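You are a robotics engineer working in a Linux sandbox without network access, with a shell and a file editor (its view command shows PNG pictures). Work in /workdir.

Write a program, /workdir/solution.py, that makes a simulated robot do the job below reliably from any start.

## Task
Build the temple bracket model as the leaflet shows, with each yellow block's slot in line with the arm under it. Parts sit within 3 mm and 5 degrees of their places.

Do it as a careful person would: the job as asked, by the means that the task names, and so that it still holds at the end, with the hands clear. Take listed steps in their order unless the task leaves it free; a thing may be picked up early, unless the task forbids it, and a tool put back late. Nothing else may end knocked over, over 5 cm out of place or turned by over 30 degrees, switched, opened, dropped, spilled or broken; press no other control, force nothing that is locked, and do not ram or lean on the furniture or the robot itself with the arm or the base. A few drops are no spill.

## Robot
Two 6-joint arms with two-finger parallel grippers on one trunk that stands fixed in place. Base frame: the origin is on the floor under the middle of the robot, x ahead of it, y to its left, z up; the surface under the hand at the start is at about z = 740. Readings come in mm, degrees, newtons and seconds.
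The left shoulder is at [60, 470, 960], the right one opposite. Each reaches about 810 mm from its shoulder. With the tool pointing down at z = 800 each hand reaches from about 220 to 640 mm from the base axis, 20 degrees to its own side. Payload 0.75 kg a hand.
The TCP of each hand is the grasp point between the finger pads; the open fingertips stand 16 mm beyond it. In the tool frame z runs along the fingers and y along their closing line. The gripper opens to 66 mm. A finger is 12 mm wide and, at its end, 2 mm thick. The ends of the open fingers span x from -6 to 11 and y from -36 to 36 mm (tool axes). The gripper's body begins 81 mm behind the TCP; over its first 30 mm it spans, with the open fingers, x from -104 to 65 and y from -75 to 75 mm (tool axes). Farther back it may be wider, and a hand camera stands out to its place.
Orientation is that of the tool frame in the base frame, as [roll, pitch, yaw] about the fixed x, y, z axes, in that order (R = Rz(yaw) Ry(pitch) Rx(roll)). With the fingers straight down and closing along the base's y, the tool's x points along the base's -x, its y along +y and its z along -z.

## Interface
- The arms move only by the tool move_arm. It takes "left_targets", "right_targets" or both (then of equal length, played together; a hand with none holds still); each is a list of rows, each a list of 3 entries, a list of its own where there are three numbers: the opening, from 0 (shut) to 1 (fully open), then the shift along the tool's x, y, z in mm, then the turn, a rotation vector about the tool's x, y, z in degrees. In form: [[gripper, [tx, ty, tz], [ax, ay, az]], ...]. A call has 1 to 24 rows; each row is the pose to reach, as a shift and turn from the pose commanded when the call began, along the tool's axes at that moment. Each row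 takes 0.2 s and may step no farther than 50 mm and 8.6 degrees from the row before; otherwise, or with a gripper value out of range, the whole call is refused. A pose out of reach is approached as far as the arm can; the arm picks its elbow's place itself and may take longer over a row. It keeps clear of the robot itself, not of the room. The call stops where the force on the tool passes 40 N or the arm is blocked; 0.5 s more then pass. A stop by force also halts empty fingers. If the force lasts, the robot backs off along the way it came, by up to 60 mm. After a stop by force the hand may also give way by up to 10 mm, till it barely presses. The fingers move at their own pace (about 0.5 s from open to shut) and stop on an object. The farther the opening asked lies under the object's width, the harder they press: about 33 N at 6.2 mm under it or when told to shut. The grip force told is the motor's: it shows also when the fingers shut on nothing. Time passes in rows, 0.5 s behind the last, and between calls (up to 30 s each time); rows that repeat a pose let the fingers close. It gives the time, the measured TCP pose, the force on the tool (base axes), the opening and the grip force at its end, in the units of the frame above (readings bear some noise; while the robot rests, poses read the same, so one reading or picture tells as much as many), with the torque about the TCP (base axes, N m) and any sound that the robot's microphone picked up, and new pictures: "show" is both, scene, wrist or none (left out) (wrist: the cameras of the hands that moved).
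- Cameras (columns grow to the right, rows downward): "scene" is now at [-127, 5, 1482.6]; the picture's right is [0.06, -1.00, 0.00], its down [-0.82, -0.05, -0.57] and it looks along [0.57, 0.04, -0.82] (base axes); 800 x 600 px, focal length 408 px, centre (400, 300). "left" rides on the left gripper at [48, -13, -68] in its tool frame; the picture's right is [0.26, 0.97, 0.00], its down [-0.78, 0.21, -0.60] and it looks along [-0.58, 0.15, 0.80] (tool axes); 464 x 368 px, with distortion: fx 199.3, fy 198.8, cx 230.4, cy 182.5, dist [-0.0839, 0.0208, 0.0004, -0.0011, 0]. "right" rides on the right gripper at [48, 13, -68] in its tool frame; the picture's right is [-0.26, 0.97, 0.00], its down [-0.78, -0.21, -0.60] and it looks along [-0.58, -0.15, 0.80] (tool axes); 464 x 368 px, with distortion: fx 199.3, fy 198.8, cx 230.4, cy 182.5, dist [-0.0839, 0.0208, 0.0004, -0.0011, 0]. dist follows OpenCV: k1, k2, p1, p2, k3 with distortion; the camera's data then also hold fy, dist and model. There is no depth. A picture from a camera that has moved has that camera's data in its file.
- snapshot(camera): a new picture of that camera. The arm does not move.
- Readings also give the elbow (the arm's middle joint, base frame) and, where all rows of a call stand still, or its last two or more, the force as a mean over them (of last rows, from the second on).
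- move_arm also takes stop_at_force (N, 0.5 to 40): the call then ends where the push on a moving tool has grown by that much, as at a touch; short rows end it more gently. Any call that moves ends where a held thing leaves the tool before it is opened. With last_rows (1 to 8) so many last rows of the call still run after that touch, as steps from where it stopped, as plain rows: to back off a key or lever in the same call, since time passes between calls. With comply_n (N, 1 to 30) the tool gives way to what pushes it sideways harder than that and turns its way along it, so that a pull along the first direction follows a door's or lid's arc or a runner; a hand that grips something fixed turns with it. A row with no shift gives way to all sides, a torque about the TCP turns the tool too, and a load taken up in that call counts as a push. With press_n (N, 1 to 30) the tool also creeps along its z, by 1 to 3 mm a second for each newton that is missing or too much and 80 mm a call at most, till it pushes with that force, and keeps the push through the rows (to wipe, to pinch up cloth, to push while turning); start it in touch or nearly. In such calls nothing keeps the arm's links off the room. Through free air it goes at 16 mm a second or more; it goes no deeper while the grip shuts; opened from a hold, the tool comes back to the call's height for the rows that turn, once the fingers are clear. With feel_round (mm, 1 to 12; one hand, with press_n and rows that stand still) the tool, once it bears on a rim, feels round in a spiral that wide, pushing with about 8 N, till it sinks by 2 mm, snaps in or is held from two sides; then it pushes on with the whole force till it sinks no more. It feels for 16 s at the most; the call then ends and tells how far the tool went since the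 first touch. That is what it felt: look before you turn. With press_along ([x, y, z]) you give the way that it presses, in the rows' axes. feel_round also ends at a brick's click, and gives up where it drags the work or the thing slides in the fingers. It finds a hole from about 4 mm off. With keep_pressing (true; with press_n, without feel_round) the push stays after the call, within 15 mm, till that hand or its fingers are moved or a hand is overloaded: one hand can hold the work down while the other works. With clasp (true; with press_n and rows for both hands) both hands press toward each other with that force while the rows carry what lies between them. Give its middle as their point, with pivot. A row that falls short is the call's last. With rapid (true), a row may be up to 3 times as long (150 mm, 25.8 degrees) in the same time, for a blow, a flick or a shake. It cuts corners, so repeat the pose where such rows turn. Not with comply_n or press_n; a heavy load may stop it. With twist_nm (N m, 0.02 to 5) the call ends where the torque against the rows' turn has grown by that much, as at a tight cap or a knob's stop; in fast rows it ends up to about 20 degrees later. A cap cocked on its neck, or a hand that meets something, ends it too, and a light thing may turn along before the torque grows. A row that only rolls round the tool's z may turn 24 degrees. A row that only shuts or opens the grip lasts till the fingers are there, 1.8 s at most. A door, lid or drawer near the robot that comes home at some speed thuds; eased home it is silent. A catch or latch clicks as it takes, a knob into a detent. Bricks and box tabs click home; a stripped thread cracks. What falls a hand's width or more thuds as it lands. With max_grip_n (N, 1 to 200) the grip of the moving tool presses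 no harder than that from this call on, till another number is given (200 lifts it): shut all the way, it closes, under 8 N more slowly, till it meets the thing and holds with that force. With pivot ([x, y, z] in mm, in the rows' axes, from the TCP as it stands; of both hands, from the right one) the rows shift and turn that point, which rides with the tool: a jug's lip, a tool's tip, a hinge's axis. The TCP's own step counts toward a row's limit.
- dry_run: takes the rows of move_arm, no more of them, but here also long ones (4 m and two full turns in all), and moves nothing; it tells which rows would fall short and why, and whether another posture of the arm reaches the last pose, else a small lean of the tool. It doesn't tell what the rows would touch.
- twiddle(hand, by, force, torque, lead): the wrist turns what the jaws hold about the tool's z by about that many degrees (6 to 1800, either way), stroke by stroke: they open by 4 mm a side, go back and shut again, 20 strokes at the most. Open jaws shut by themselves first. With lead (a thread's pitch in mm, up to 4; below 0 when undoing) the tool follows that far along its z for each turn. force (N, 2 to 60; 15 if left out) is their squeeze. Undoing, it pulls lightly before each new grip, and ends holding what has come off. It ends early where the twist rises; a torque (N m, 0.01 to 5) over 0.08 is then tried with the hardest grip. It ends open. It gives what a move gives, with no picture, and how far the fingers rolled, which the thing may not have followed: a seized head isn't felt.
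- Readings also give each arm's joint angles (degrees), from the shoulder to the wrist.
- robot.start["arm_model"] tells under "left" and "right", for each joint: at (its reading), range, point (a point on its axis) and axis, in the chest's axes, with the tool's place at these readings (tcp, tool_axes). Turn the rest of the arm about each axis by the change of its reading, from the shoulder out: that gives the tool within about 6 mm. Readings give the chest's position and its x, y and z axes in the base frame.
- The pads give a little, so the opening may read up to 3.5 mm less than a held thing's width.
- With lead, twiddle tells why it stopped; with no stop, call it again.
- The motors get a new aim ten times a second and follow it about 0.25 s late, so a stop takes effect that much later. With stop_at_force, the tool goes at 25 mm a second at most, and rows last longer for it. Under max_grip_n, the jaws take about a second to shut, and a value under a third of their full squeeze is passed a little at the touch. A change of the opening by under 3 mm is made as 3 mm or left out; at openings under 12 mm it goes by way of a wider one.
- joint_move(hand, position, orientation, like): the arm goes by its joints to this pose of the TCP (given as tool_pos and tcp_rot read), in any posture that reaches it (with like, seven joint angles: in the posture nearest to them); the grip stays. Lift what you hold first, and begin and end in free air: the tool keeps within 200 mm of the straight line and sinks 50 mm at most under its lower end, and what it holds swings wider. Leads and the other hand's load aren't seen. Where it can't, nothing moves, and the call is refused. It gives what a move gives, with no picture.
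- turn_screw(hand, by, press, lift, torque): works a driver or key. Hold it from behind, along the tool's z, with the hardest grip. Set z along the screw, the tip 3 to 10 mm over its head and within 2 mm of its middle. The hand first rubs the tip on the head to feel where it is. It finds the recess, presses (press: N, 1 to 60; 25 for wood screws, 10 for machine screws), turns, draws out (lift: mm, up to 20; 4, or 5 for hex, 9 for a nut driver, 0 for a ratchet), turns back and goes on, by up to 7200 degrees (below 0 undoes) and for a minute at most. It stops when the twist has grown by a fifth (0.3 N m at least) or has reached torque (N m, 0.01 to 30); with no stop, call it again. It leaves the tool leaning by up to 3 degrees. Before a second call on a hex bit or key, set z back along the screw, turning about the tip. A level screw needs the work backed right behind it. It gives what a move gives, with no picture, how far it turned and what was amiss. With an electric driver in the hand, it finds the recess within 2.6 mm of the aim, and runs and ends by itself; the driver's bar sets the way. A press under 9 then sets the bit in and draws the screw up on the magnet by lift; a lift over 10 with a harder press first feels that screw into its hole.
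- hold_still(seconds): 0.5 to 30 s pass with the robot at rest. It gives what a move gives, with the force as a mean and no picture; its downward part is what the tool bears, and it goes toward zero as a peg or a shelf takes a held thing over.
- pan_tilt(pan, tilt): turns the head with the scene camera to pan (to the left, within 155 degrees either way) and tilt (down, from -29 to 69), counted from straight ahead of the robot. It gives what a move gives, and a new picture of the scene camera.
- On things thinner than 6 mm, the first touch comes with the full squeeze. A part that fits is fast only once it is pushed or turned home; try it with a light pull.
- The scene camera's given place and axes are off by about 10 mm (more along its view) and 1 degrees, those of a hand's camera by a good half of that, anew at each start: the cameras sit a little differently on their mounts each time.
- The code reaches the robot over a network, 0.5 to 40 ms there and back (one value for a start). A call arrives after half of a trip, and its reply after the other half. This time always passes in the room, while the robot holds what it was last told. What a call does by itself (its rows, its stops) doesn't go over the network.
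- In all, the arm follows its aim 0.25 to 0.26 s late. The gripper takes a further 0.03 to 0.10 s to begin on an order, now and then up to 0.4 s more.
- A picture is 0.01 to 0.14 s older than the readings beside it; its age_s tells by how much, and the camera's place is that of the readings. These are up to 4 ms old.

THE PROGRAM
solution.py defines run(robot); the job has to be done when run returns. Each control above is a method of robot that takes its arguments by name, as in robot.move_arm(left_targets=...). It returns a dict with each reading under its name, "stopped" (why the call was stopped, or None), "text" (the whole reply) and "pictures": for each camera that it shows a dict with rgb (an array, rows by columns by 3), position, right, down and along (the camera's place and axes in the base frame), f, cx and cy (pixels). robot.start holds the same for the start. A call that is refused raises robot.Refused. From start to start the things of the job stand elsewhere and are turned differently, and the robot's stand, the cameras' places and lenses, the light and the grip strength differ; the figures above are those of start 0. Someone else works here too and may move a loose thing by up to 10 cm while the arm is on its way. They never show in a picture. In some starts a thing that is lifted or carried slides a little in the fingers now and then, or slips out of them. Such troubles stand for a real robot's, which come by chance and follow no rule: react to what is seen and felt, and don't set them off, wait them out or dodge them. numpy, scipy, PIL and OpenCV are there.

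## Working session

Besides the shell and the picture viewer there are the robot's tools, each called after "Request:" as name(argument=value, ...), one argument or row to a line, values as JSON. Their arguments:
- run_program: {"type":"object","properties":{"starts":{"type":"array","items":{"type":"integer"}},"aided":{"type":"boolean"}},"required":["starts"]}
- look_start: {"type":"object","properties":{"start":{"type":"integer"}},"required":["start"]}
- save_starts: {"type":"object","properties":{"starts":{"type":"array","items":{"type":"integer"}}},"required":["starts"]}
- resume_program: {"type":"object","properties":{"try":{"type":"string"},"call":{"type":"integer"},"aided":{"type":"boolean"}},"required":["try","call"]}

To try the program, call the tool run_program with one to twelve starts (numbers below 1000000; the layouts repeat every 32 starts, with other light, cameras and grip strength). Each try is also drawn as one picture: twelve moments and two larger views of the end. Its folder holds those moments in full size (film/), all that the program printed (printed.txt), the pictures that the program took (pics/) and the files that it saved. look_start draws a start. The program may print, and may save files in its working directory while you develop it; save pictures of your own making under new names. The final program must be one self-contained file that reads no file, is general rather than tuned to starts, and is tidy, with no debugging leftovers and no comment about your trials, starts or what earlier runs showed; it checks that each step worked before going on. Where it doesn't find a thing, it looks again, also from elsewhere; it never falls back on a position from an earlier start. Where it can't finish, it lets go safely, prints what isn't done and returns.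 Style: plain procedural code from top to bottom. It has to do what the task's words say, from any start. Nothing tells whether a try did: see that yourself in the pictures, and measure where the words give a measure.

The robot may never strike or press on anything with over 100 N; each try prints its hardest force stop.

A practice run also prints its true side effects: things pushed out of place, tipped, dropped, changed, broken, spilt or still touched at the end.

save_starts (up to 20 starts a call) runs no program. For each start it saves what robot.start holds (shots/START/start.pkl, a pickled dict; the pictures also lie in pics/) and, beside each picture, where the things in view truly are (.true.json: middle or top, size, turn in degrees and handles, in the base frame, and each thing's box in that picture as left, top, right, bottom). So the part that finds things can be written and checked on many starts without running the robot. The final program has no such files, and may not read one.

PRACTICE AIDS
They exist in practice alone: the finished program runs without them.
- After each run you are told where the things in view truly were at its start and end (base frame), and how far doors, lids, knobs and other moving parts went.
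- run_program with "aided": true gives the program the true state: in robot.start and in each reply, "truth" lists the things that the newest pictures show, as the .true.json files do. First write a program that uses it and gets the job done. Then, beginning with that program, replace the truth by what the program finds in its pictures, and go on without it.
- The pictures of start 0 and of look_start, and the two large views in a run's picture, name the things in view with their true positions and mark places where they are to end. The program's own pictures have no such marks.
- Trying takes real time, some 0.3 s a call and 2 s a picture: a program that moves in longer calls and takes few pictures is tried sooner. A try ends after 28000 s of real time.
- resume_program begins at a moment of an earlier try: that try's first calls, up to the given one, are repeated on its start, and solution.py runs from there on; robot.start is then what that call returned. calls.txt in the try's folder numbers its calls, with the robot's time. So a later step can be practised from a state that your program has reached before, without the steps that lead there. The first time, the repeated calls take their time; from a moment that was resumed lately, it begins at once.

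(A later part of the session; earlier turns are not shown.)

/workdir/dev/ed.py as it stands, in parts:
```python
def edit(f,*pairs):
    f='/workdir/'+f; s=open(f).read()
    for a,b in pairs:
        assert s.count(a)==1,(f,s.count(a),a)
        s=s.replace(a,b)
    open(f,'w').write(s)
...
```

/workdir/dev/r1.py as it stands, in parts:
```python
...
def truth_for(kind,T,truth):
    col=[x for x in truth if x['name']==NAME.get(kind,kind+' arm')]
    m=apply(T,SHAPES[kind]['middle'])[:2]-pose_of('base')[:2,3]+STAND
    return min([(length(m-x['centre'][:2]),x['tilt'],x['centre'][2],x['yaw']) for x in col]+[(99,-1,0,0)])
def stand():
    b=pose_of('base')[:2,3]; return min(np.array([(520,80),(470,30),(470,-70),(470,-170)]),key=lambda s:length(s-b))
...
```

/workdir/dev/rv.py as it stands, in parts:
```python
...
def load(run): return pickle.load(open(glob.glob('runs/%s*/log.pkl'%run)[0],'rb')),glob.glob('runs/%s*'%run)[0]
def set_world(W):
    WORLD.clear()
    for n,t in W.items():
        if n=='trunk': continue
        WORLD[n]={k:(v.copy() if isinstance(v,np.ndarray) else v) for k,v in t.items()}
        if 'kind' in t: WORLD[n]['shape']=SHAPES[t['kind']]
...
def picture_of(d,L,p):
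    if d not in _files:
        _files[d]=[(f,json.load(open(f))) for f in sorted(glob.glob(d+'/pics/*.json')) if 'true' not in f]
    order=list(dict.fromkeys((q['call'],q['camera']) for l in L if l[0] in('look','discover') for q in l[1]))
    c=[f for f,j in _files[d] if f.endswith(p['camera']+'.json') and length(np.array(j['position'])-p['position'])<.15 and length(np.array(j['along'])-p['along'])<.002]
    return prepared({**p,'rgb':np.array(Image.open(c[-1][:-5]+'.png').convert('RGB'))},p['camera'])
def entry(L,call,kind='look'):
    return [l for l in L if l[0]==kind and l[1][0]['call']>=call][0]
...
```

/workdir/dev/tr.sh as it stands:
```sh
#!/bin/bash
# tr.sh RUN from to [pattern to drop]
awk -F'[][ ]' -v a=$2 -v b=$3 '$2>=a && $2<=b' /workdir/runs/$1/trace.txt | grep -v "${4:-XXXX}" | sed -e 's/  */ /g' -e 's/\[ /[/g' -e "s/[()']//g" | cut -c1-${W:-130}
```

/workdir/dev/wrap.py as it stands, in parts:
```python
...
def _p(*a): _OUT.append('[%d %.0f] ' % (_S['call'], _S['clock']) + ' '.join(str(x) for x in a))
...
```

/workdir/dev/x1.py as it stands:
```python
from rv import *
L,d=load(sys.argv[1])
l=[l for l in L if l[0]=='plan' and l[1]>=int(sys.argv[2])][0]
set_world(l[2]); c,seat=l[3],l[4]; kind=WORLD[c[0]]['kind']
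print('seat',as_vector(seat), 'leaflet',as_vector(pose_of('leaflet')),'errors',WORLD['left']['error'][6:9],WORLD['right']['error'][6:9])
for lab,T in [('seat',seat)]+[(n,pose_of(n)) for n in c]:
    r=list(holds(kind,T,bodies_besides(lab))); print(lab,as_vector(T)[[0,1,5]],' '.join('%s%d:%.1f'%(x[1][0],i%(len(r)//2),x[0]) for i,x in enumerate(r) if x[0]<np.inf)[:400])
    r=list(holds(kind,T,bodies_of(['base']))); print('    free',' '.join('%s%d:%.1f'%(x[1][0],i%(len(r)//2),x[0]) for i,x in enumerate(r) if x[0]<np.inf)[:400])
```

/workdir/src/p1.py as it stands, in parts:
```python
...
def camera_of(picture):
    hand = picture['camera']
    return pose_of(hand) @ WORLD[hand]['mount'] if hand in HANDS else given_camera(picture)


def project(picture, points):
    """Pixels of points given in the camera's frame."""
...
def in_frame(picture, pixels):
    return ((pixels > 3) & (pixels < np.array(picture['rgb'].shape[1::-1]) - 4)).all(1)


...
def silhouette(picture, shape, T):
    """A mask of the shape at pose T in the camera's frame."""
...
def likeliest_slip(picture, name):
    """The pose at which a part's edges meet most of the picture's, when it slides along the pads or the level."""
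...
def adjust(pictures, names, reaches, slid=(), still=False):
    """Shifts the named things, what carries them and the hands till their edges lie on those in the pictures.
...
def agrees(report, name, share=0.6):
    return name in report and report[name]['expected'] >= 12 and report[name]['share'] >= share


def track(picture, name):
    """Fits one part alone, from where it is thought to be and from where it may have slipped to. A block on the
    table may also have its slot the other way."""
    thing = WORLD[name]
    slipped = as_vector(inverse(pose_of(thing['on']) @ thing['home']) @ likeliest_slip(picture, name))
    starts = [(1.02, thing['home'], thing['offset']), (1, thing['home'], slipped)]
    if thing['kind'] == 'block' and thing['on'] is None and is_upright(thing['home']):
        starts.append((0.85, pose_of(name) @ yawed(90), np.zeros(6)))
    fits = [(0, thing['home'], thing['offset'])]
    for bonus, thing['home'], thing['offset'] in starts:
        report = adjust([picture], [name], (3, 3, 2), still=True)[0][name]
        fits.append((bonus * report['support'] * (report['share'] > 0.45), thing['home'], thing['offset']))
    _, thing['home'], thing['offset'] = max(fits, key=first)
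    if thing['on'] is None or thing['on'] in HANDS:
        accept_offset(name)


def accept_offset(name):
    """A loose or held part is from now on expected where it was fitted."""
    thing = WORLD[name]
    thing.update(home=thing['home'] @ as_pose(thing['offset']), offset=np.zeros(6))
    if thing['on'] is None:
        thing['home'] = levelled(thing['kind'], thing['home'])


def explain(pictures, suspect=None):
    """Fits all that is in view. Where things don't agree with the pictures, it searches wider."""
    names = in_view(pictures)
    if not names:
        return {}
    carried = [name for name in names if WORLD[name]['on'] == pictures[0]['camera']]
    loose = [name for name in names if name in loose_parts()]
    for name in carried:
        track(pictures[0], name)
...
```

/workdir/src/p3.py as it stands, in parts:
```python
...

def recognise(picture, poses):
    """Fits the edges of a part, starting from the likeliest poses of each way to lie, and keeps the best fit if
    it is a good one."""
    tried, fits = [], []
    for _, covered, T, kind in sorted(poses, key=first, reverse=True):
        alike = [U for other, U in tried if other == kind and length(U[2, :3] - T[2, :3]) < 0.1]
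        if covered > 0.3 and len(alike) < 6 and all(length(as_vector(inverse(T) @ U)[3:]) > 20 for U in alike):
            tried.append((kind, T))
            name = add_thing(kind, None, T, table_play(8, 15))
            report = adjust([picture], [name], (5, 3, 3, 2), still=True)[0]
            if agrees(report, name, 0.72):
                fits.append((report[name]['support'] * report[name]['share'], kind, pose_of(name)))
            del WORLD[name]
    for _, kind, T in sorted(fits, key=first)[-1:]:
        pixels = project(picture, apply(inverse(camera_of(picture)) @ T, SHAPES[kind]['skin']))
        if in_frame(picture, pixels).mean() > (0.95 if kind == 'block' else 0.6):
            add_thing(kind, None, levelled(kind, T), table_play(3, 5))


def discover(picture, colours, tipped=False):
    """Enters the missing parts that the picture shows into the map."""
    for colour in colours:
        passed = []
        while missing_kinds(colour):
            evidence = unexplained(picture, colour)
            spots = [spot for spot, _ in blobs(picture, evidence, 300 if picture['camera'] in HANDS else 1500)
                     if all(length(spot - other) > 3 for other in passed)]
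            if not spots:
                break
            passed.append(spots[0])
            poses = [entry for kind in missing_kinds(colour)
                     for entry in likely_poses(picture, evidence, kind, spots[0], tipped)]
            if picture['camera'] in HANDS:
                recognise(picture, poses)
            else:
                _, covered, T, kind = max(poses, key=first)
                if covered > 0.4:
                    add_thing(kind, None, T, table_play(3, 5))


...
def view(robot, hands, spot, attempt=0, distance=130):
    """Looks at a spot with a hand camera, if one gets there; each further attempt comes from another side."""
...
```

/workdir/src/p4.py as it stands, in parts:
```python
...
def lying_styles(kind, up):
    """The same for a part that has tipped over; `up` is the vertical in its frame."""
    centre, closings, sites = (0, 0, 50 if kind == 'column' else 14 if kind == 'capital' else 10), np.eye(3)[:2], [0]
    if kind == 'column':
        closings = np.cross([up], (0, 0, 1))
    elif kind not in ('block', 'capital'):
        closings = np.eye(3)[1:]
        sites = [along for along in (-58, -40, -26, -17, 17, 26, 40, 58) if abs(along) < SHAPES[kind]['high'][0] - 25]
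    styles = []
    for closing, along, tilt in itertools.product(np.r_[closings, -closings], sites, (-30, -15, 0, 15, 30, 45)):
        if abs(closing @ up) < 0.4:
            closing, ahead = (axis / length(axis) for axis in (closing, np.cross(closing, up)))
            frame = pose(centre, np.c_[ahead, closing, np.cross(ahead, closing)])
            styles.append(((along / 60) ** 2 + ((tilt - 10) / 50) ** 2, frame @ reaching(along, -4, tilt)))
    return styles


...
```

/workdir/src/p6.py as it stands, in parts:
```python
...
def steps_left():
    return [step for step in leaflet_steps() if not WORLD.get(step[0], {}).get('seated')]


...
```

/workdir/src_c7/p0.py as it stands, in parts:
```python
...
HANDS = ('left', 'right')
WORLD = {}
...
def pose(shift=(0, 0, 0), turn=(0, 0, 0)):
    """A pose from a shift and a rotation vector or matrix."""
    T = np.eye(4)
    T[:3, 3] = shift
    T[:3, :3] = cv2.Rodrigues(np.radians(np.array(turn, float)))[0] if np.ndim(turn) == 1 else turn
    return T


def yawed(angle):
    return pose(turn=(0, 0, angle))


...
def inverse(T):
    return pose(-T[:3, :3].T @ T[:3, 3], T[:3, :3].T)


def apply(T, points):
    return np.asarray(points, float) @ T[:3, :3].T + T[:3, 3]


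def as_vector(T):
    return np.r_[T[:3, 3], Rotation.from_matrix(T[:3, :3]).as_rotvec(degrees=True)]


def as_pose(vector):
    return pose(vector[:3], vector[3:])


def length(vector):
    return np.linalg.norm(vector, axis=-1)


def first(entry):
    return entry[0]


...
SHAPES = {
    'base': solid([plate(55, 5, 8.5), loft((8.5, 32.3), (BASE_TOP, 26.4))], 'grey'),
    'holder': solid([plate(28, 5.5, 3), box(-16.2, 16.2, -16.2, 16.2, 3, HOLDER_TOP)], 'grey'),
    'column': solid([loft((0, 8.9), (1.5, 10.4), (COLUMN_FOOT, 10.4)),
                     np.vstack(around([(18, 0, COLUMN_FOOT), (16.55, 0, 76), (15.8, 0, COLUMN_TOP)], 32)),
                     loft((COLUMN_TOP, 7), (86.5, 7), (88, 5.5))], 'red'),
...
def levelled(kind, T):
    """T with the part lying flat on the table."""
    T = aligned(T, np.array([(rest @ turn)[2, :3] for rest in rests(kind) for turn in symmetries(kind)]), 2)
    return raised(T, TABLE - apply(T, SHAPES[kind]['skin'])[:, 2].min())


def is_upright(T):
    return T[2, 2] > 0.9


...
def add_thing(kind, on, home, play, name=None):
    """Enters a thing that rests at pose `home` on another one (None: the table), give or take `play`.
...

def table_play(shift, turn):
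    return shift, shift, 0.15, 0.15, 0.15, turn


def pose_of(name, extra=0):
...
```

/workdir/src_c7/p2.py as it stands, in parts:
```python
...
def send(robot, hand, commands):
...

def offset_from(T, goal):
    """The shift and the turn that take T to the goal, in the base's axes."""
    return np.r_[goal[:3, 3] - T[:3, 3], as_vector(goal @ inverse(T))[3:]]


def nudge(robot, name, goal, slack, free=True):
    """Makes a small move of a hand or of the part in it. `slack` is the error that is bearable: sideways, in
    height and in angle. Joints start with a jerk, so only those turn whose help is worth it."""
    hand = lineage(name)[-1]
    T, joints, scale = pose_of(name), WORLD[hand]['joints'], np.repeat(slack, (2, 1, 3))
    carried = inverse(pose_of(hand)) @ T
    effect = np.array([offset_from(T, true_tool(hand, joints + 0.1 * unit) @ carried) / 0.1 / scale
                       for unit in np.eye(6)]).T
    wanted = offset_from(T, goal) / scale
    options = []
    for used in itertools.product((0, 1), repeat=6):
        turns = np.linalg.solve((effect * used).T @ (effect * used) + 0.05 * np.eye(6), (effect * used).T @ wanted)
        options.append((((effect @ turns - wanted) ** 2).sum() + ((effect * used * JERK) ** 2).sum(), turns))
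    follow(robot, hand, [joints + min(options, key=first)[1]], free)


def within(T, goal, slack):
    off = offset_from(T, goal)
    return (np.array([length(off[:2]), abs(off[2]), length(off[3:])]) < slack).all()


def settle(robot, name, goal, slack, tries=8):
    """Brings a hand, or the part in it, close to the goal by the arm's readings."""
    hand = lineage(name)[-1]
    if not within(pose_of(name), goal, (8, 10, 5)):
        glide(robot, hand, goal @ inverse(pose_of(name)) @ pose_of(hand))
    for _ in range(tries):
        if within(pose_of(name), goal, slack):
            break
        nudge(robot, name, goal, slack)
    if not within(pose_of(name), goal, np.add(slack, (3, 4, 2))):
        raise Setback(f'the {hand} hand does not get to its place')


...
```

```bash
cd /workdir && cat > e_tmp.py <<'EOF'
from dev.ed import *
f='src/p3.py'
edit(f,(cut(f,'def recognise(','def discover('),'''def trial_fit(picture, evidence, kind, T, play):
    """Fits a new part's edges, starting from pose T. Gives the fit's merit, the share of edges found and the pose."""
    name = add_thing(kind, None, T, play)
    report, T = adjust([picture], [name], (5, 3, 3, 2), still=True)[0], pose_of(name)
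    del WORLD[name]
    share = report[name]['share'] * agrees(report, name, 0)
    covered = evidence[silhouette(picture, SHAPES[kind], inverse(camera_of(picture)) @ T) > 0].sum()
    return share * covered * (report[name]['support'] + 1) ** 0.1, share, kind, T


def recognise(picture, evidence, poses, tipped):
    """Tries the likeliest poses of each way to lie, and enters the best one if it fits well and is in full view.
    A fallen part that doesn't fit flat on the table may lean on something."""
    tried = []
    for _, covered, T, kind in sorted(poses, key=first, reverse=True):
        alike = [U for other, U in tried if other == kind and length(U[2, :3] - T[2, :3]) < 0.1]
        if covered > 0.3 and len(alike) < 6 and all(length(as_vector(inverse(T) @ U)[3:]) > 20 for U in alike):
            tried.append((kind, T))
    for loose, kept in [(table_play(8, 15), table_play(3, 5))] + [(LEANING_PLAY, LEANING_PLAY)] * tipped if tried else ():
        fits = [trial_fit(picture, evidence, kind, T, loose) for kind, T in tried]
        tried, (_, share, kind, T) = [fit[2:] for fit in fits], max(fits, key=first)
        pixels = project(picture, apply(inverse(camera_of(picture)) @ T, SHAPES[kind]['skin']))
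        if share > (0.78 if tipped else 0.72) and in_frame(picture, pixels).mean() > (0.95 if kind == 'block' else 0.7):
            return accept_offset(add_thing(kind, None, T, kept))


'''),("                recognise(picture, poses)","                recognise(picture, evidence, poses, tipped)"))
f='src/p1.py'
edit(f,(cut(f,'def track(','def explain('),'''def track(picture, name):
    """Fits one part alone, from where it is thought to be and from where it may have slipped to. On the table, a
    block may also have its slot the other way, and a part that doesn't fit at all may lean on something."""
    def fitted(home, offset, doubt):
        thing.update(home=home, offset=offset, doubt=doubt)
        report = adjust([picture], [name], (3, 3, 2), still=True)[0][name]
        return report['support'] * (report['share'] > 0.45), report['share'], home, thing['offset'], doubt

    thing = WORLD[name]
    home, offset, doubt = thing['home'], thing['offset'], thing['doubt']
    slipped = as_vector(inverse(pose_of(thing['on']) @ home) @ likeliest_slip(picture, name))
    starts = [(1.02, home, offset), (1, home, slipped)]
    if thing['kind'] == 'block' and thing['on'] is None and is_upright(home):
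        starts.append((0.85, pose_of(name) @ yawed(90), np.zeros(6)))
    fits = [(1, (0, 0, home, offset, doubt))] + [(bonus, fitted(T, shift, doubt)) for bonus, T, shift in starts]
    best = max(fits, key=lambda entry: entry[0] * entry[1][0])[1]
    if thing['on'] is None and best[1] < 0.6:
        leaning = max((fitted(home, shift, np.diag(np.square(LEANING_PLAY))) for shift in (offset, slipped)), key=first)
        best = leaning if leaning[1] > 0.8 else best
    thing['home'], thing['offset'], thing['doubt'] = best[2:]
    if thing['on'] is None or thing['on'] in HANDS:
        accept_offset(name)


def accept_offset(name):
    """A loose or held part is from now on expected where it was fitted; flat on the table, if it is nearly so."""
    thing = WORLD[name]
    thing.update(home=thing['home'] @ as_pose(thing['offset']), offset=np.zeros(6))
    if thing['on'] is None and within(thing['home'], levelled(thing['kind'], thing['home']), (1, 3, 4)):
        thing['home'] = levelled(thing['kind'], thing['home'])


'''))
edit('src/p0.py',('''def table_play(shift, turn):''','''LEANING_PLAY = np.array([7, 7, 7, 10, 10, 10.0])


def table_play(shift, turn):'''),
('''def first(entry):''','''def offset_from(T, goal):
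    """The shift and the turn that take T to the goal, in the base's axes."""
    return np.r_[goal[:3, 3] - T[:3, 3], as_vector(goal @ inverse(T))[3:]]


def within(T, goal, slack):
    """Whether T is closer to the goal than `slack`: sideways, in height and in angle."""
    off = offset_from(T, goal)
    return (np.array([length(off[:2]), abs(off[2]), length(off[3:])]) < slack).all()


def first(entry):'''))
f='src/p2.py'
edit(f,(cut(f,'def offset_from(','def nudge('),''),(cut(f,'def within(','def settle('),''))
edit('src/p4.py',("        closings = np.cross([up], (0, 0, 1))\n","        closings, sites = np.cross([up], (0, 0, 1)), [0, -20, 18]\n"))
EOF
python3 e_tmp.py; python3 dev/r1.py 028_start0 028_start1 028_start2 028_start3 028_start50 > /tmp/r1.txt; grep -c ok /tmp/r1.txt; grep -v " ok\|NONE 0.0\|/-1" /tmp/r1.txt | awk '{k=$1 $3 $4; if (c[k]++<2) print}'
cat > dev/r4.py <<'EOF'
# first survey of the blocks: wrong or missed ones, against what the log has at the end of the survey
from r1 import *
import r1
bad=n=miss=0
for run in sys.argv[1:]:
    L,d=load(run); tr=[l for l in L if l[0]=='truth']
    for l in L:
        if l[0]=='discover' and l[1][0]['camera'] in HANDS and not l[4][1]:
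            p=picture_of(d,L,l[1][0]); truth=[x for t in tr if t[1]==p['call'] for x in t[2]]
            set_world(l[2]); r1.STAND=stand(); discover(p,*l[4]); new=[m for m in WORLD if m not in l[2]]
            miss+=len([m for m in l[3] if m not in l[2]])-len(new)
            for m in new:
                T=pose_of(m); e,tilt,z,yaw=truth_for('block',T,truth)
                if e<15:
                    n+=1; dy=(as_vector(T)[5]-yaw+90)%180-90
                    if e>5 or abs(dy)>10: bad+=1; print(run,p['call'],m,'%.1f %.0f'%(e,dy))
print('checked',n,'bad',bad,'fewer than before',miss)
EOF
python3 dev/r4.py 024_start32 024_start34 024_start35 024_start38 024_start39 024_start41 024_start45 024_start50 024_start51 028_start0 028_start1 028_start2 028_start3 | tail -12
```

```text
78
start0 156 blue short blue 1 tilt 0/0 z 753/753 err 4.1 BAD 0.3s
start0 443 blue NONE 0.5s
start1 51 red column 1 tilt 91/105 z 757/764 err 2.5 BAD 1.4s
start1 62 red column 1 tilt 91/105 z 757/764 err 2.6 BAD 1.3s
start1 241 green NONE 0.6s
start1 407 blue NONE 0.5s
start2 58 red column 1 tilt 0/0 z 784/789 err 4.4 BAD 1.4s
start2 72 red column 1 tilt 0/0 z 784/789 err 11.7 BAD 1.3s
start2 512 yellow block 2 tilt 62/41 z 754/754 err 5.3 BAD 0.8s
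start2 519 yellow NONE 1.1s
start2 526 yellow NONE 1.4s
start3 153 orange capital 1 tilt 0/0 z 754/754 err 5.9 BAD 0.7s
start3 177 orange NONE 1.4s
start3 182 orange capital 1 tilt 0/0 z 754/754 err 5.3 BAD 0.7s
start3 260 blue NONE 0.6s
start3 265 blue NONE 0.7s
start3 681 green long green 1 tilt 180/180 z 753/753 err 4.7 BAD 0.7s
start50 71 red column 1 tilt 91/87 z 757/774 err 5.1 BAD 1.4s
start50 90 red column 1 tilt 91/87 z 757/774 err 6.2 BAD 1.5s
start50 156 red NONE 1.0s
start50 233 blue short blue 1 tilt 90/90 z 748/748 err 5.6 BAD 0.2s
start50 362 yellow block 4 tilt 180/0 z 749/749 err 54.5 ? 0.8s
start50 562 blue NONE 0.8s
024_start51 34 block 8 12.8 -1
024_start51 34 block 9 13.0 -1
024_start51 34 block 10 13.6 -1
028_start3 24 block 2 13.0 0
028_start3 24 block 3 9.1 -0
028_start3 28 block 5 12.7 -0
028_start3 30 block 8 8.5 -1
028_start3 30 block 9 8.6 -1
028_start3 30 block 10 9.8 -1
028_start3 32 block 11 14.0 -2
028_start3 38 block 12 5.5 -1
checked 116 bad 24 fewer than before -19
```

```bash
cd /workdir && cat > dev/r4.py <<'EOF'
# first survey of the blocks: new code against the logged result and the truth
from r1 import *
import r1
n=miss=0; E=[]
for run in sys.argv[1:]:
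    L,d=load(run); tr=[l for l in L if l[0]=='truth']
    for l in L:
        if l[0]=='discover' and l[1][0]['camera'] in HANDS and not l[4][1]:
            p=picture_of(d,L,l[1][0]); truth=[x for t in tr if t[1]==p['call'] for x in t[2]]
            set_world(l[3]); old=[pose_of(m) for m in WORLD if m not in l[2]]
            set_world(l[2]); r1.STAND=stand(); discover(p,*l[4]); new=[pose_of(m) for m in WORLD if m not in l[2]]
            for k,Ts in enumerate((old,new)):
                for T in Ts:
                    e,tilt,z,yaw=truth_for('block',T,truth)
                    if e<20: E.append((k,e,abs((as_vector(T)[5]-yaw+90)%180-90)))
E=np.array(E)
for k in (0,1):
    e=E[E[:,0]==k]; print(['old','new'][k],len(e),'pos>5:',(e[:,1]>5).sum(),'yaw>10:',(e[:,2]>10).sum(),'median',np.median(e[:,1]).round(1))
EOF
python3 dev/r4.py 024_start32 024_start34 024_start35 024_start38 024_start39 024_start41 024_start45 024_start50 024_start51 028_start0 028_start1 028_start2 028_start3
```

```text
old 104 pos>5: 24 yaw>10: 0 median 3.4
new 116 pos>5: 24 yaw>10: 0 median 3.1
```

```bash
cd /workdir && cat > dev/r5.py <<'EOF'
# replay looks at a suspect that failed, with the present code
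from r1 import *
import r1
for run in sys.argv[1:]:
    L,d=load(run); tr=[l for l in L if l[0]=='truth']
    for l in L:
        if l[0]=='look' and l[4] and l[4] in l[5] and l[5][l[4]]['share']<0.56:
            n=l[4]; P=[picture_of(d,L,p) for p in l[1]]; truth=[x for t in tr if t[1]==P[0]['call'] for x in t[2]]
            set_world(l[2]); r1.STAND=stand(); rep=explain(P,n); T=pose_of(n); e,tilt,z,yaw=truth_for(WORLD[n]['kind'],T,truth)
            print(run[9:],P[0]['call'],n,'was %.2f now %.2f'%(l[5][n]['share'],rep[n]['share']),'tilt %.0f/%d z %.0f/%d err %.1f'%(np.degrees(np.arccos(T[2,2].clip(-1,1))),tilt,apply(T,WORLD[n]['shape']['middle'])[2],z,e))
EOF
python3 dev/r5.py 028_start1 028_start2 028_start3 028_start50 024_start32 024_start34 024_start35 024_start38 024_start39 024_start41 024_start45 024_start51
```

```text
1 56 column 1 was 0.53 now 0.52 tilt 91/105 z 757/764 err 1.6
1 68 column 1 was 0.51 now 0.51 tilt 91/105 z 757/764 err 1.6
1 76 column 1 was 0.55 now 0.52 tilt 91/105 z 757/764 err 1.4
1 78 column 1 was 0.46 now 0.47 tilt 91/105 z 757/764 err 2.3
1 90 column 1 was 0.49 now 0.89 tilt 104/105 z 763/764 err 0.7
1 101 column 1 was 0.55 now 0.52 tilt 91/105 z 757/764 err 2.0
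2 76 column 1 was 0.40 now 0.37 tilt 0/0 z 784/789 err 11.1
2 87 column 1 was 0.48 now 1.00 tilt 0/0 z 789/789 err 2.5
2 114 column 1 was 0.53 now 0.49 tilt 0/0 z 784/789 err 4.4
2 170 column 1 was 0.41 now 0.98 tilt 0/0 z 784/789 err 6.0
2 354 short green 1 was 0.24 now 0.21 tilt 90/90 z 748/748 err 53.2
2 479 block 4 was 0.46 now 0.46 tilt 62/0 z 754/749 err 2.5
2 718 long green 1 was 0.50 now 0.50 tilt 0/0 z 753/753 err 27.7
2 728 long green 1 was 0.46 now 0.46 tilt 0/0 z 753/753 err 26.7
3 147 capital 1 was 0.13 now 0.11 tilt 0/0 z 754/754 err 53.1
3 478 block 3 was 0.55 now 0.55 tilt 62/0 z 754/749 err 2.2
3 491 block 3 was 0.52 now 0.52 tilt 62/0 z 754/749 err 2.2
3 653 long green 1 was 0.54 now 0.90 tilt 1/180 z 758/753 err 16.1
3 674 long green 1 was 0.54 now 0.54 tilt 0/180 z 753/753 err 5.1
50 76 column 1 was 0.37 now 0.37 tilt 91/87 z 757/774 err 5.7
50 85 column 1 was 0.30 now 0.31 tilt 91/87 z 757/774 err 4.3
50 95 column 1 was 0.41 now 0.41 tilt 91/87 z 757/774 err 5.7
50 104 column 1 was 0.32 now 0.32 tilt 91/87 z 757/774 err 6.8
50 163 column 1 was 0.13 now 0.38 tilt 91/87 z 757/774 err 9.0
50 433 block 7 was 0.48 now 0.46 tilt 62/0 z 754/749 err 1.7
50 445 block 7 was 0.49 now 0.49 tilt 62/0 z 754/749 err 2.0
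50 457 block 7 was 0.44 now 0.44 tilt 62/0 z 754/749 err 1.2
50 467 block 7 was 0.50 now 0.50 tilt 62/0 z 754/749 err 5.7
51 284 block 2 was 0.00 now 0.00 tilt 0/0 z 749/749 err 94.1
```

```bash
cd /workdir && cat > e_tmp.py <<'EOF'
from dev.ed import *
edit('src/p1.py',("""    def fitted(home, offset, doubt):
""","""    def fitted(home, offset, doubt, reaches=(3, 3, 2)):
"""),("report = adjust([picture], [name], (3, 3, 2), still=True)[0][name]\n        return","report = adjust([picture], [name], reaches, still=True)[0][name]\n        return"),
("""        leaning = max((fitted(home, shift, np.diag(np.square(LEANING_PLAY))) for shift in (offset, slipped)), key=first)
        best = leaning if leaning[1] > 0.8 else best
""","""        leaning = max((fitted(home, shift, np.diag(LEANING_PLAY ** 2), (14, 9, 6, 4, 3, 2)) for shift in (offset, slipped)),
                      key=first)
        best = leaning if leaning[1] > 0.85 else best
"""))
edit('src/p3.py',(cut('src/p3.py',"    for loose, kept in [","        fits = [trial_fit"),"""    rounds = [(table_play(8, 15), table_play(3, 5), 0.85 if tipped else 0.72)] + [(LEANING_PLAY, LEANING_PLAY, 0.78)] * tipped
    for loose, kept, least in rounds if tried else ():
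"""),("if share > (0.78 if tipped else 0.72) and","if share > least and"))
EOF
python3 e_tmp.py; python3 dev/r5.py 028_start1 028_start2 028_start3 028_start50 024_start51 | grep "column\|now 0.[89]\|now 1"; python3 dev/r1.py 028_start0 028_start1 028_start2 028_start3 028_start50 > /tmp/r1.txt; grep -c ok /tmp/r1.txt; grep -v " ok\|NONE\|/-1" /tmp/r1.txt | awk '{k=$1 $3 $4; if (c[k]++<1) print}'
```

```text
1 56 column 1 was 0.53 now 0.52 tilt 91/105 z 757/764 err 1.6
1 68 column 1 was 0.51 now 0.51 tilt 91/105 z 757/764 err 1.6
1 76 column 1 was 0.55 now 0.82 tilt 103/105 z 762/764 err 3.3
1 78 column 1 was 0.46 now 0.47 tilt 91/105 z 757/764 err 2.3
1 90 column 1 was 0.49 now 0.49 tilt 91/105 z 757/764 err 1.9
1 101 column 1 was 0.55 now 0.52 tilt 91/105 z 757/764 err 2.0
2 76 column 1 was 0.40 now 0.92 tilt 0/0 z 789/789 err 2.7
2 87 column 1 was 0.48 now 1.00 tilt 0/0 z 789/789 err 2.5
2 114 column 1 was 0.53 now 0.49 tilt 0/0 z 784/789 err 4.4
2 170 column 1 was 0.41 now 0.98 tilt 0/0 z 784/789 err 6.0
3 653 long green 1 was 0.54 now 0.90 tilt 1/180 z 758/753 err 16.2
50 76 column 1 was 0.37 now 0.89 tilt 87/87 z 773/774 err 1.5
50 85 column 1 was 0.30 now 0.31 tilt 91/87 z 757/774 err 4.3
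50 95 column 1 was 0.41 now 0.41 tilt 91/87 z 757/774 err 5.7
50 104 column 1 was 0.32 now 0.32 tilt 91/87 z 757/774 err 6.8
50 163 column 1 was 0.13 now 0.38 tilt 91/87 z 757/774 err 9.0
80
start0 156 blue short blue 1 tilt 0/0 z 753/753 err 4.1 BAD 0.2s
start1 51 red column 1 tilt 91/105 z 757/764 err 2.5 BAD 1.1s
start2 58 red column 1 tilt 0/0 z 784/789 err 4.4 BAD 1.1s
start2 512 yellow block 2 tilt 52/41 z 754/754 err 1.2 BAD 1.1s
start3 153 orange capital 1 tilt 0/0 z 754/754 err 5.9 BAD 0.5s
start3 544 blue middle blue 1 tilt 175/0 z 753/753 err 2.0 BAD 0.5s
start3 681 green long green 1 tilt 180/180 z 753/753 err 4.7 BAD 0.6s
start50 186 red column 1 tilt 96/105 z 760/764 err 2.9 BAD 1.6s
start50 233 blue short blue 1 tilt 90/90 z 748/748 err 5.6 BAD 0.2s
start50 362 yellow block 4 tilt 180/0 z 749/749 err 54.5 ? 0.6s
```

```bash
cd /workdir && W=170 dev/tr.sh 028_start2 350 404 "free_hands\|check_model\|SETBACK in build\|find_parts\|discover\|nudge" | grep -v "travel.*230\. " | sed -n '1,6p;18,45p'; python3 dev/x1.py 028_start0 60 | cut -c1-260
```

```text
[351 658] look l, [0.4 -0.8 -0.5 0.1 0. -0. ] 0.1s 
[351 658] plan short green 1 [286.1 142.7 -93.3] up [0. 1. 0.] left tcp [-17.1 13.3 10. ] z [0.3 -1. 0. ] [hand_over, [310. 0. 960.]] 3.2s
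[351 658] pick 
[351 658] travel left, [287.3 162.4 804.3], [-47.6 31.5 107.2 -26.2 38.5 93.9]
[354 666] look l, [1.1 1.7 1.8 -0.1 -0.1 0.1] 0.5s base:71/0.72 sG1:129/0.24
[354 666] SETBACK in pick the short green 1 is not where it was
[381 725] look r, [1. -0.6 1.4 0.2 -0.4 -0. ] 0.1s 
[384 732] travel left, [309.8 194. 882. ], [-49.6 21.1 102.1 -2.9 55.6 -9.8]
[386 736] look l, [0.5 -0.5 -0.5 0. 0. -0.1] 0.1s 
[386 736] plan short green 1 [321.6 184.3 -92.6] up [-0. 1. 0.] left tcp [17.1 13.3 10. ] z [-0.3 -1. 0. ] [hand_over, [310. 0. 960.]] 3.2s
[386 736] pick 
[386 736] travel left, [304. 175.3 804.3], [-59.2 36.1 98.6 13.9 52.3 -127.7]
[389 745] look l, [1.2 -0.6 1.1 0.2 0.3 0.1] 0.4s lG1:52/0.65 sG1:119/0.96
[390 746] glide [-0.7 4.3 -23.2] err [-1.6 1.1 -0.9 -0.2 0.2 -0.1]
[392 747] look l, [-0. -0.2 0.7 -0.1 0. 0. ] 0.3s lB1:19/0.36 lG1:17/0.40 sG1:116/0.87
[393 748] glide [0.3 -0.6 -15.4] err [0.7 -1. 0.6 -0.2 0.1 0.1]
[394 748] look l, [-0.2 -0.3 -0.1 -0.1 0. 0. ] 0.1s lB1:17/0.40 lG1:9/0.00
[398 753] STOPPED stopped in row 4 left hand: the held thing left the tool; the commanded pose is now the measured one [2.2, -2.5, 0.0] [-1.1, 1.1, -0.3]
[398 753] SETBACK in pick the short green 1 has slipped out of the fingers
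[403 763] travel left, [299.5 192.6 882. ], [-51. 20.1 103.4 -2.7 55.5 68.7]
seat [522.5  83.  750.9   0.   -0.   -0. ] leaflet [743.66 287.57 740.     0.     0.    -2.  ] errors [-5.25  0.06 -0.1 ] [-3.38  2.12  0.65]
seat [522.5  83.   -0. ] l0:0.6 l1:0.3 l2:0.1 l4:0.2 l5:0.0 l6:0.1 l7:0.2 l8:0.3 l9:0.4 l10:1.3 l11:0.6 l12:0.9
    free l0:0.6 l1:0.3 l2:0.1 l4:0.2 l5:0.0 l6:0.1 l7:0.2 l8:0.3 l9:0.4 l10:1.3 l11:0.6 l12:0.9
column 1 [ 379.46 -116.25   46.37] l11:1.1 r6:0.7 r7:0.2 r8:0.1 r9:0.2 r10:0.5 r11:1.6 r30:0.8 r31:0.2 r32:0.1 r33:0.1 r34:0.6
    free l11:0.5 r0:0.4 r1:0.1 r2:0.0 r3:0.1 r4:0.3 r5:0.5 r6:0.4 r7:0.2 r8:0.1 r9:0.2 r10:0.4 r11:0.7 r12:0.4 r13:0.2 r14:0.1 r15:0.2 r16:0.4 r17:0.6 r18:0.3 r19:0.1 r20:0.0 r21:0.0 r22:0.1 r23:0.4 r24:0.4 r25:0.2 r26:0.1 r27:0.1 r28:0.2 r29:0.5 r30:0.4 r31:0
```

```bash
cd /workdir && cat > e_tmp.py <<'EOF'
from dev.ed import *
edit('src/p1.py',("best = leaning if leaning[1] > 0.85 else best","best = leaning if leaning[1] > 0.78 else best"))
edit('src/p3.py',("""        tried, (_, share, kind, T) = [fit[2:] for fit in fits], max(fits, key=first)
""","""        merit, share, kind, T = max(fits, key=first)
        tried = [fit[2:] for fit in fits if fit[0] >= merit - 0.15 * abs(merit)]
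"""),("return share * covered * (report[name]['support'] + 1) ** 0.1, share, kind, T","return share * covered * (report[name]['support'] + 1) ** 0.1 * (1 + 0.02 * is_upright(T)), share, kind, T"))
EOF
python3 e_tmp.py; python3 dev/r1.py 028_start0 028_start1 028_start2 028_start3 028_start50 > /tmp/r1.txt; grep -c ok /tmp/r1.txt; grep -v " ok\|NONE\|/-1" /tmp/r1.txt | awk '{k=$1 $3 $4; if (c[k]++<1) print}' | cut -c1-70
cat > dev/exp3.py <<'EOF'

import random as _rd
_DROPS = {}
_insert0, _run0 = insert, _run
def insert(robot, part, carrier, home, depth):
    late = _DROPS.pop(20 - len(steps_left()), None); keep = globals()['follow']
    def fol(robot, hand, route, free=True):
        globals()['follow'] = keep
        k = min(_rd.randint(1, len(route) if late else 4), len(route) - 1); keep(robot, hand, route[:k])
        WORLD[hand]['opening'] = WORLD[hand]['width'] + 12; keep(robot, hand, route[k:k + 2])
        _p('SOUND DROPPED', part, pose_of(hand)[:3, 3] - pose_of('base')[:3, 3]); WORLD[hand]['opening'] = 0; send(robot, hand, [WORLD[hand]['command']] * 4)
    if late is not None: globals()['follow'] = fol
    try: return _insert0(robot, part, carrier, home, depth)
    finally: globals()['follow'] = keep
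def _run(robot):
    _rd.seed(int(robot.start['left_tool_pos'][0] * 10)); _DROPS.clear()
    _DROPS[_rd.choice([0, 1, 2, 3, 8, 9, 14, 15])] = _rd.random() < 0.4
    _DROPS[_rd.choice([4, 5, 6, 7, 10, 11, 12, 13, 16, 17, 18, 19])] = _rd.random() < 0.6
    _run0(robot)
EOF
cat > dev/fin.py <<'EOF'
# final true offsets of the model's parts (from the last truth that shows each)
from r1 import *
for run in sorted(glob.glob('runs/%s*'%sys.argv[1])):
    L,d=load(run[5:]); tr=[l for l in L if l[0]=='truth']; set_world(L[-1][2])
    if 'base' not in WORLD or not tr: continue
    c=stand(); t=tr[-1][2]; out=[]; worst=0
    Z={'red column':795,'capital block':842,**{'%s %s arm'%(s,k):858+30*i for i,s in enumerate(('short','middle','long')) for k in('blue','green')}}
    for x in t:
        m=np.array(x['centre'])-np.r_[c,0]
        if x['name'] in Z: e=m-(0,0,Z[x['name']])
        else: e=min((m-(a*r,b*r,z) for r,z in((40,874),(72,904),(104,934)) for a,b in((1,0),(-1,0),(0,1),(0,-1))),key=length)
        yaw=(x['yaw']+45)%90-45; worst=max(worst,length(e))
        if length(e)>1.9 or abs(yaw)>2 or x['tilt']>1: out.append('%s %s y%d t%d'%(x['name'][:8],e.astype(int).tolist(),yaw,x['tilt']))
    print(run[9:],len(t),'worst %.1f'%worst,'; '.join(out)[:200])
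EOF
python3 dev/fin.py 024 | cut -c1-170; dev/mk.sh dev "$(cat dev/exp3.py)"
```

```text
72
start0 156 blue short blue 1 tilt 0/0 z 753/753 err 4.1 BAD 0.2s
start1 51 red column 1 tilt 91/105 z 757/764 err 2.5 BAD 1.0s
start2 58 red column 1 tilt 0/0 z 784/789 err 4.4 BAD 1.1s
start2 506 yellow block 2 tilt 179/41 z 752/754 err 2.2 BAD 0.7s
start3 153 orange capital 1 tilt 0/0 z 754/754 err 5.9 BAD 0.5s
start3 681 green long green 1 tilt 180/180 z 753/753 err 4.7 BAD 0.6s
start50 116 red column 1 tilt 82/87 z 769/774 err 4.8 BAD 1.1s
start50 233 blue short blue 1 tilt 90/90 z 748/748 err 5.6 BAD 0.2s
start50 362 yellow block 4 tilt 180/0 z 749/749 err 54.5 ? 0.6s
start32 16 worst 2.2 bearing  [2, 1, 0] y0 t0; long blu [2, 1, 0] y0 t0; long gre [2, 1, 0] y0 t0
start34 16 worst 3.2 bearing  [3, 1, 0] y1 t0; bearing  [3, 0, 0] y0 t0; middle g [2, 1, 0] y0 t0; bearing  [2, 0, 0] y1 t0; bearing  [2, 1, 0] y0 t0; long blu [2, 0, 0] 
start35 16 worst 1.0 
start38 16 worst 2.2 bearing  [1, 2, 0] y0 t0; bearing  [2, 1, 0] y0 t0
start39 16 worst 2.0 bearing  [0, -2, 0] y0 t0; long blu [0, -2, 0] y0 t0
start41 16 worst 3.0 bearing  [2, 0, 0] y0 t0; bearing  [2, -1, 0] y0 t0; bearing  [2, -1, 0] y0 t0; middle g [2, 0, 0] y0 t0; bearing  [2, 0, 0] y-1 t0; bearing  [3, 0, 
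start45 16 worst 2.2 bearing  [1, 2, 0] y0 t0; long blu [2, 1, 0] y0 t0; long gre [2, 1, 0] y0 t0
start50 16 worst 328.5 bearing  [-68, -192, -185] y10 t0; bearing  [-82, -253, -185] y-7 t0; bearing  [8, -232, -185] y27 t0; long gre [133, 251, -165] y-2 t0
start51 16 worst 3.2 bearing  [2, -1, 0] y0 t0; bearing  [3, 1, 0] y0 t0; bearing  [2, -1, 0] y-1 t0; bearing  [3, -1, 0] y0 t0; long blu [2, 0, 0] y0 t0; long gre [2, 0,
1942 solution.py
```

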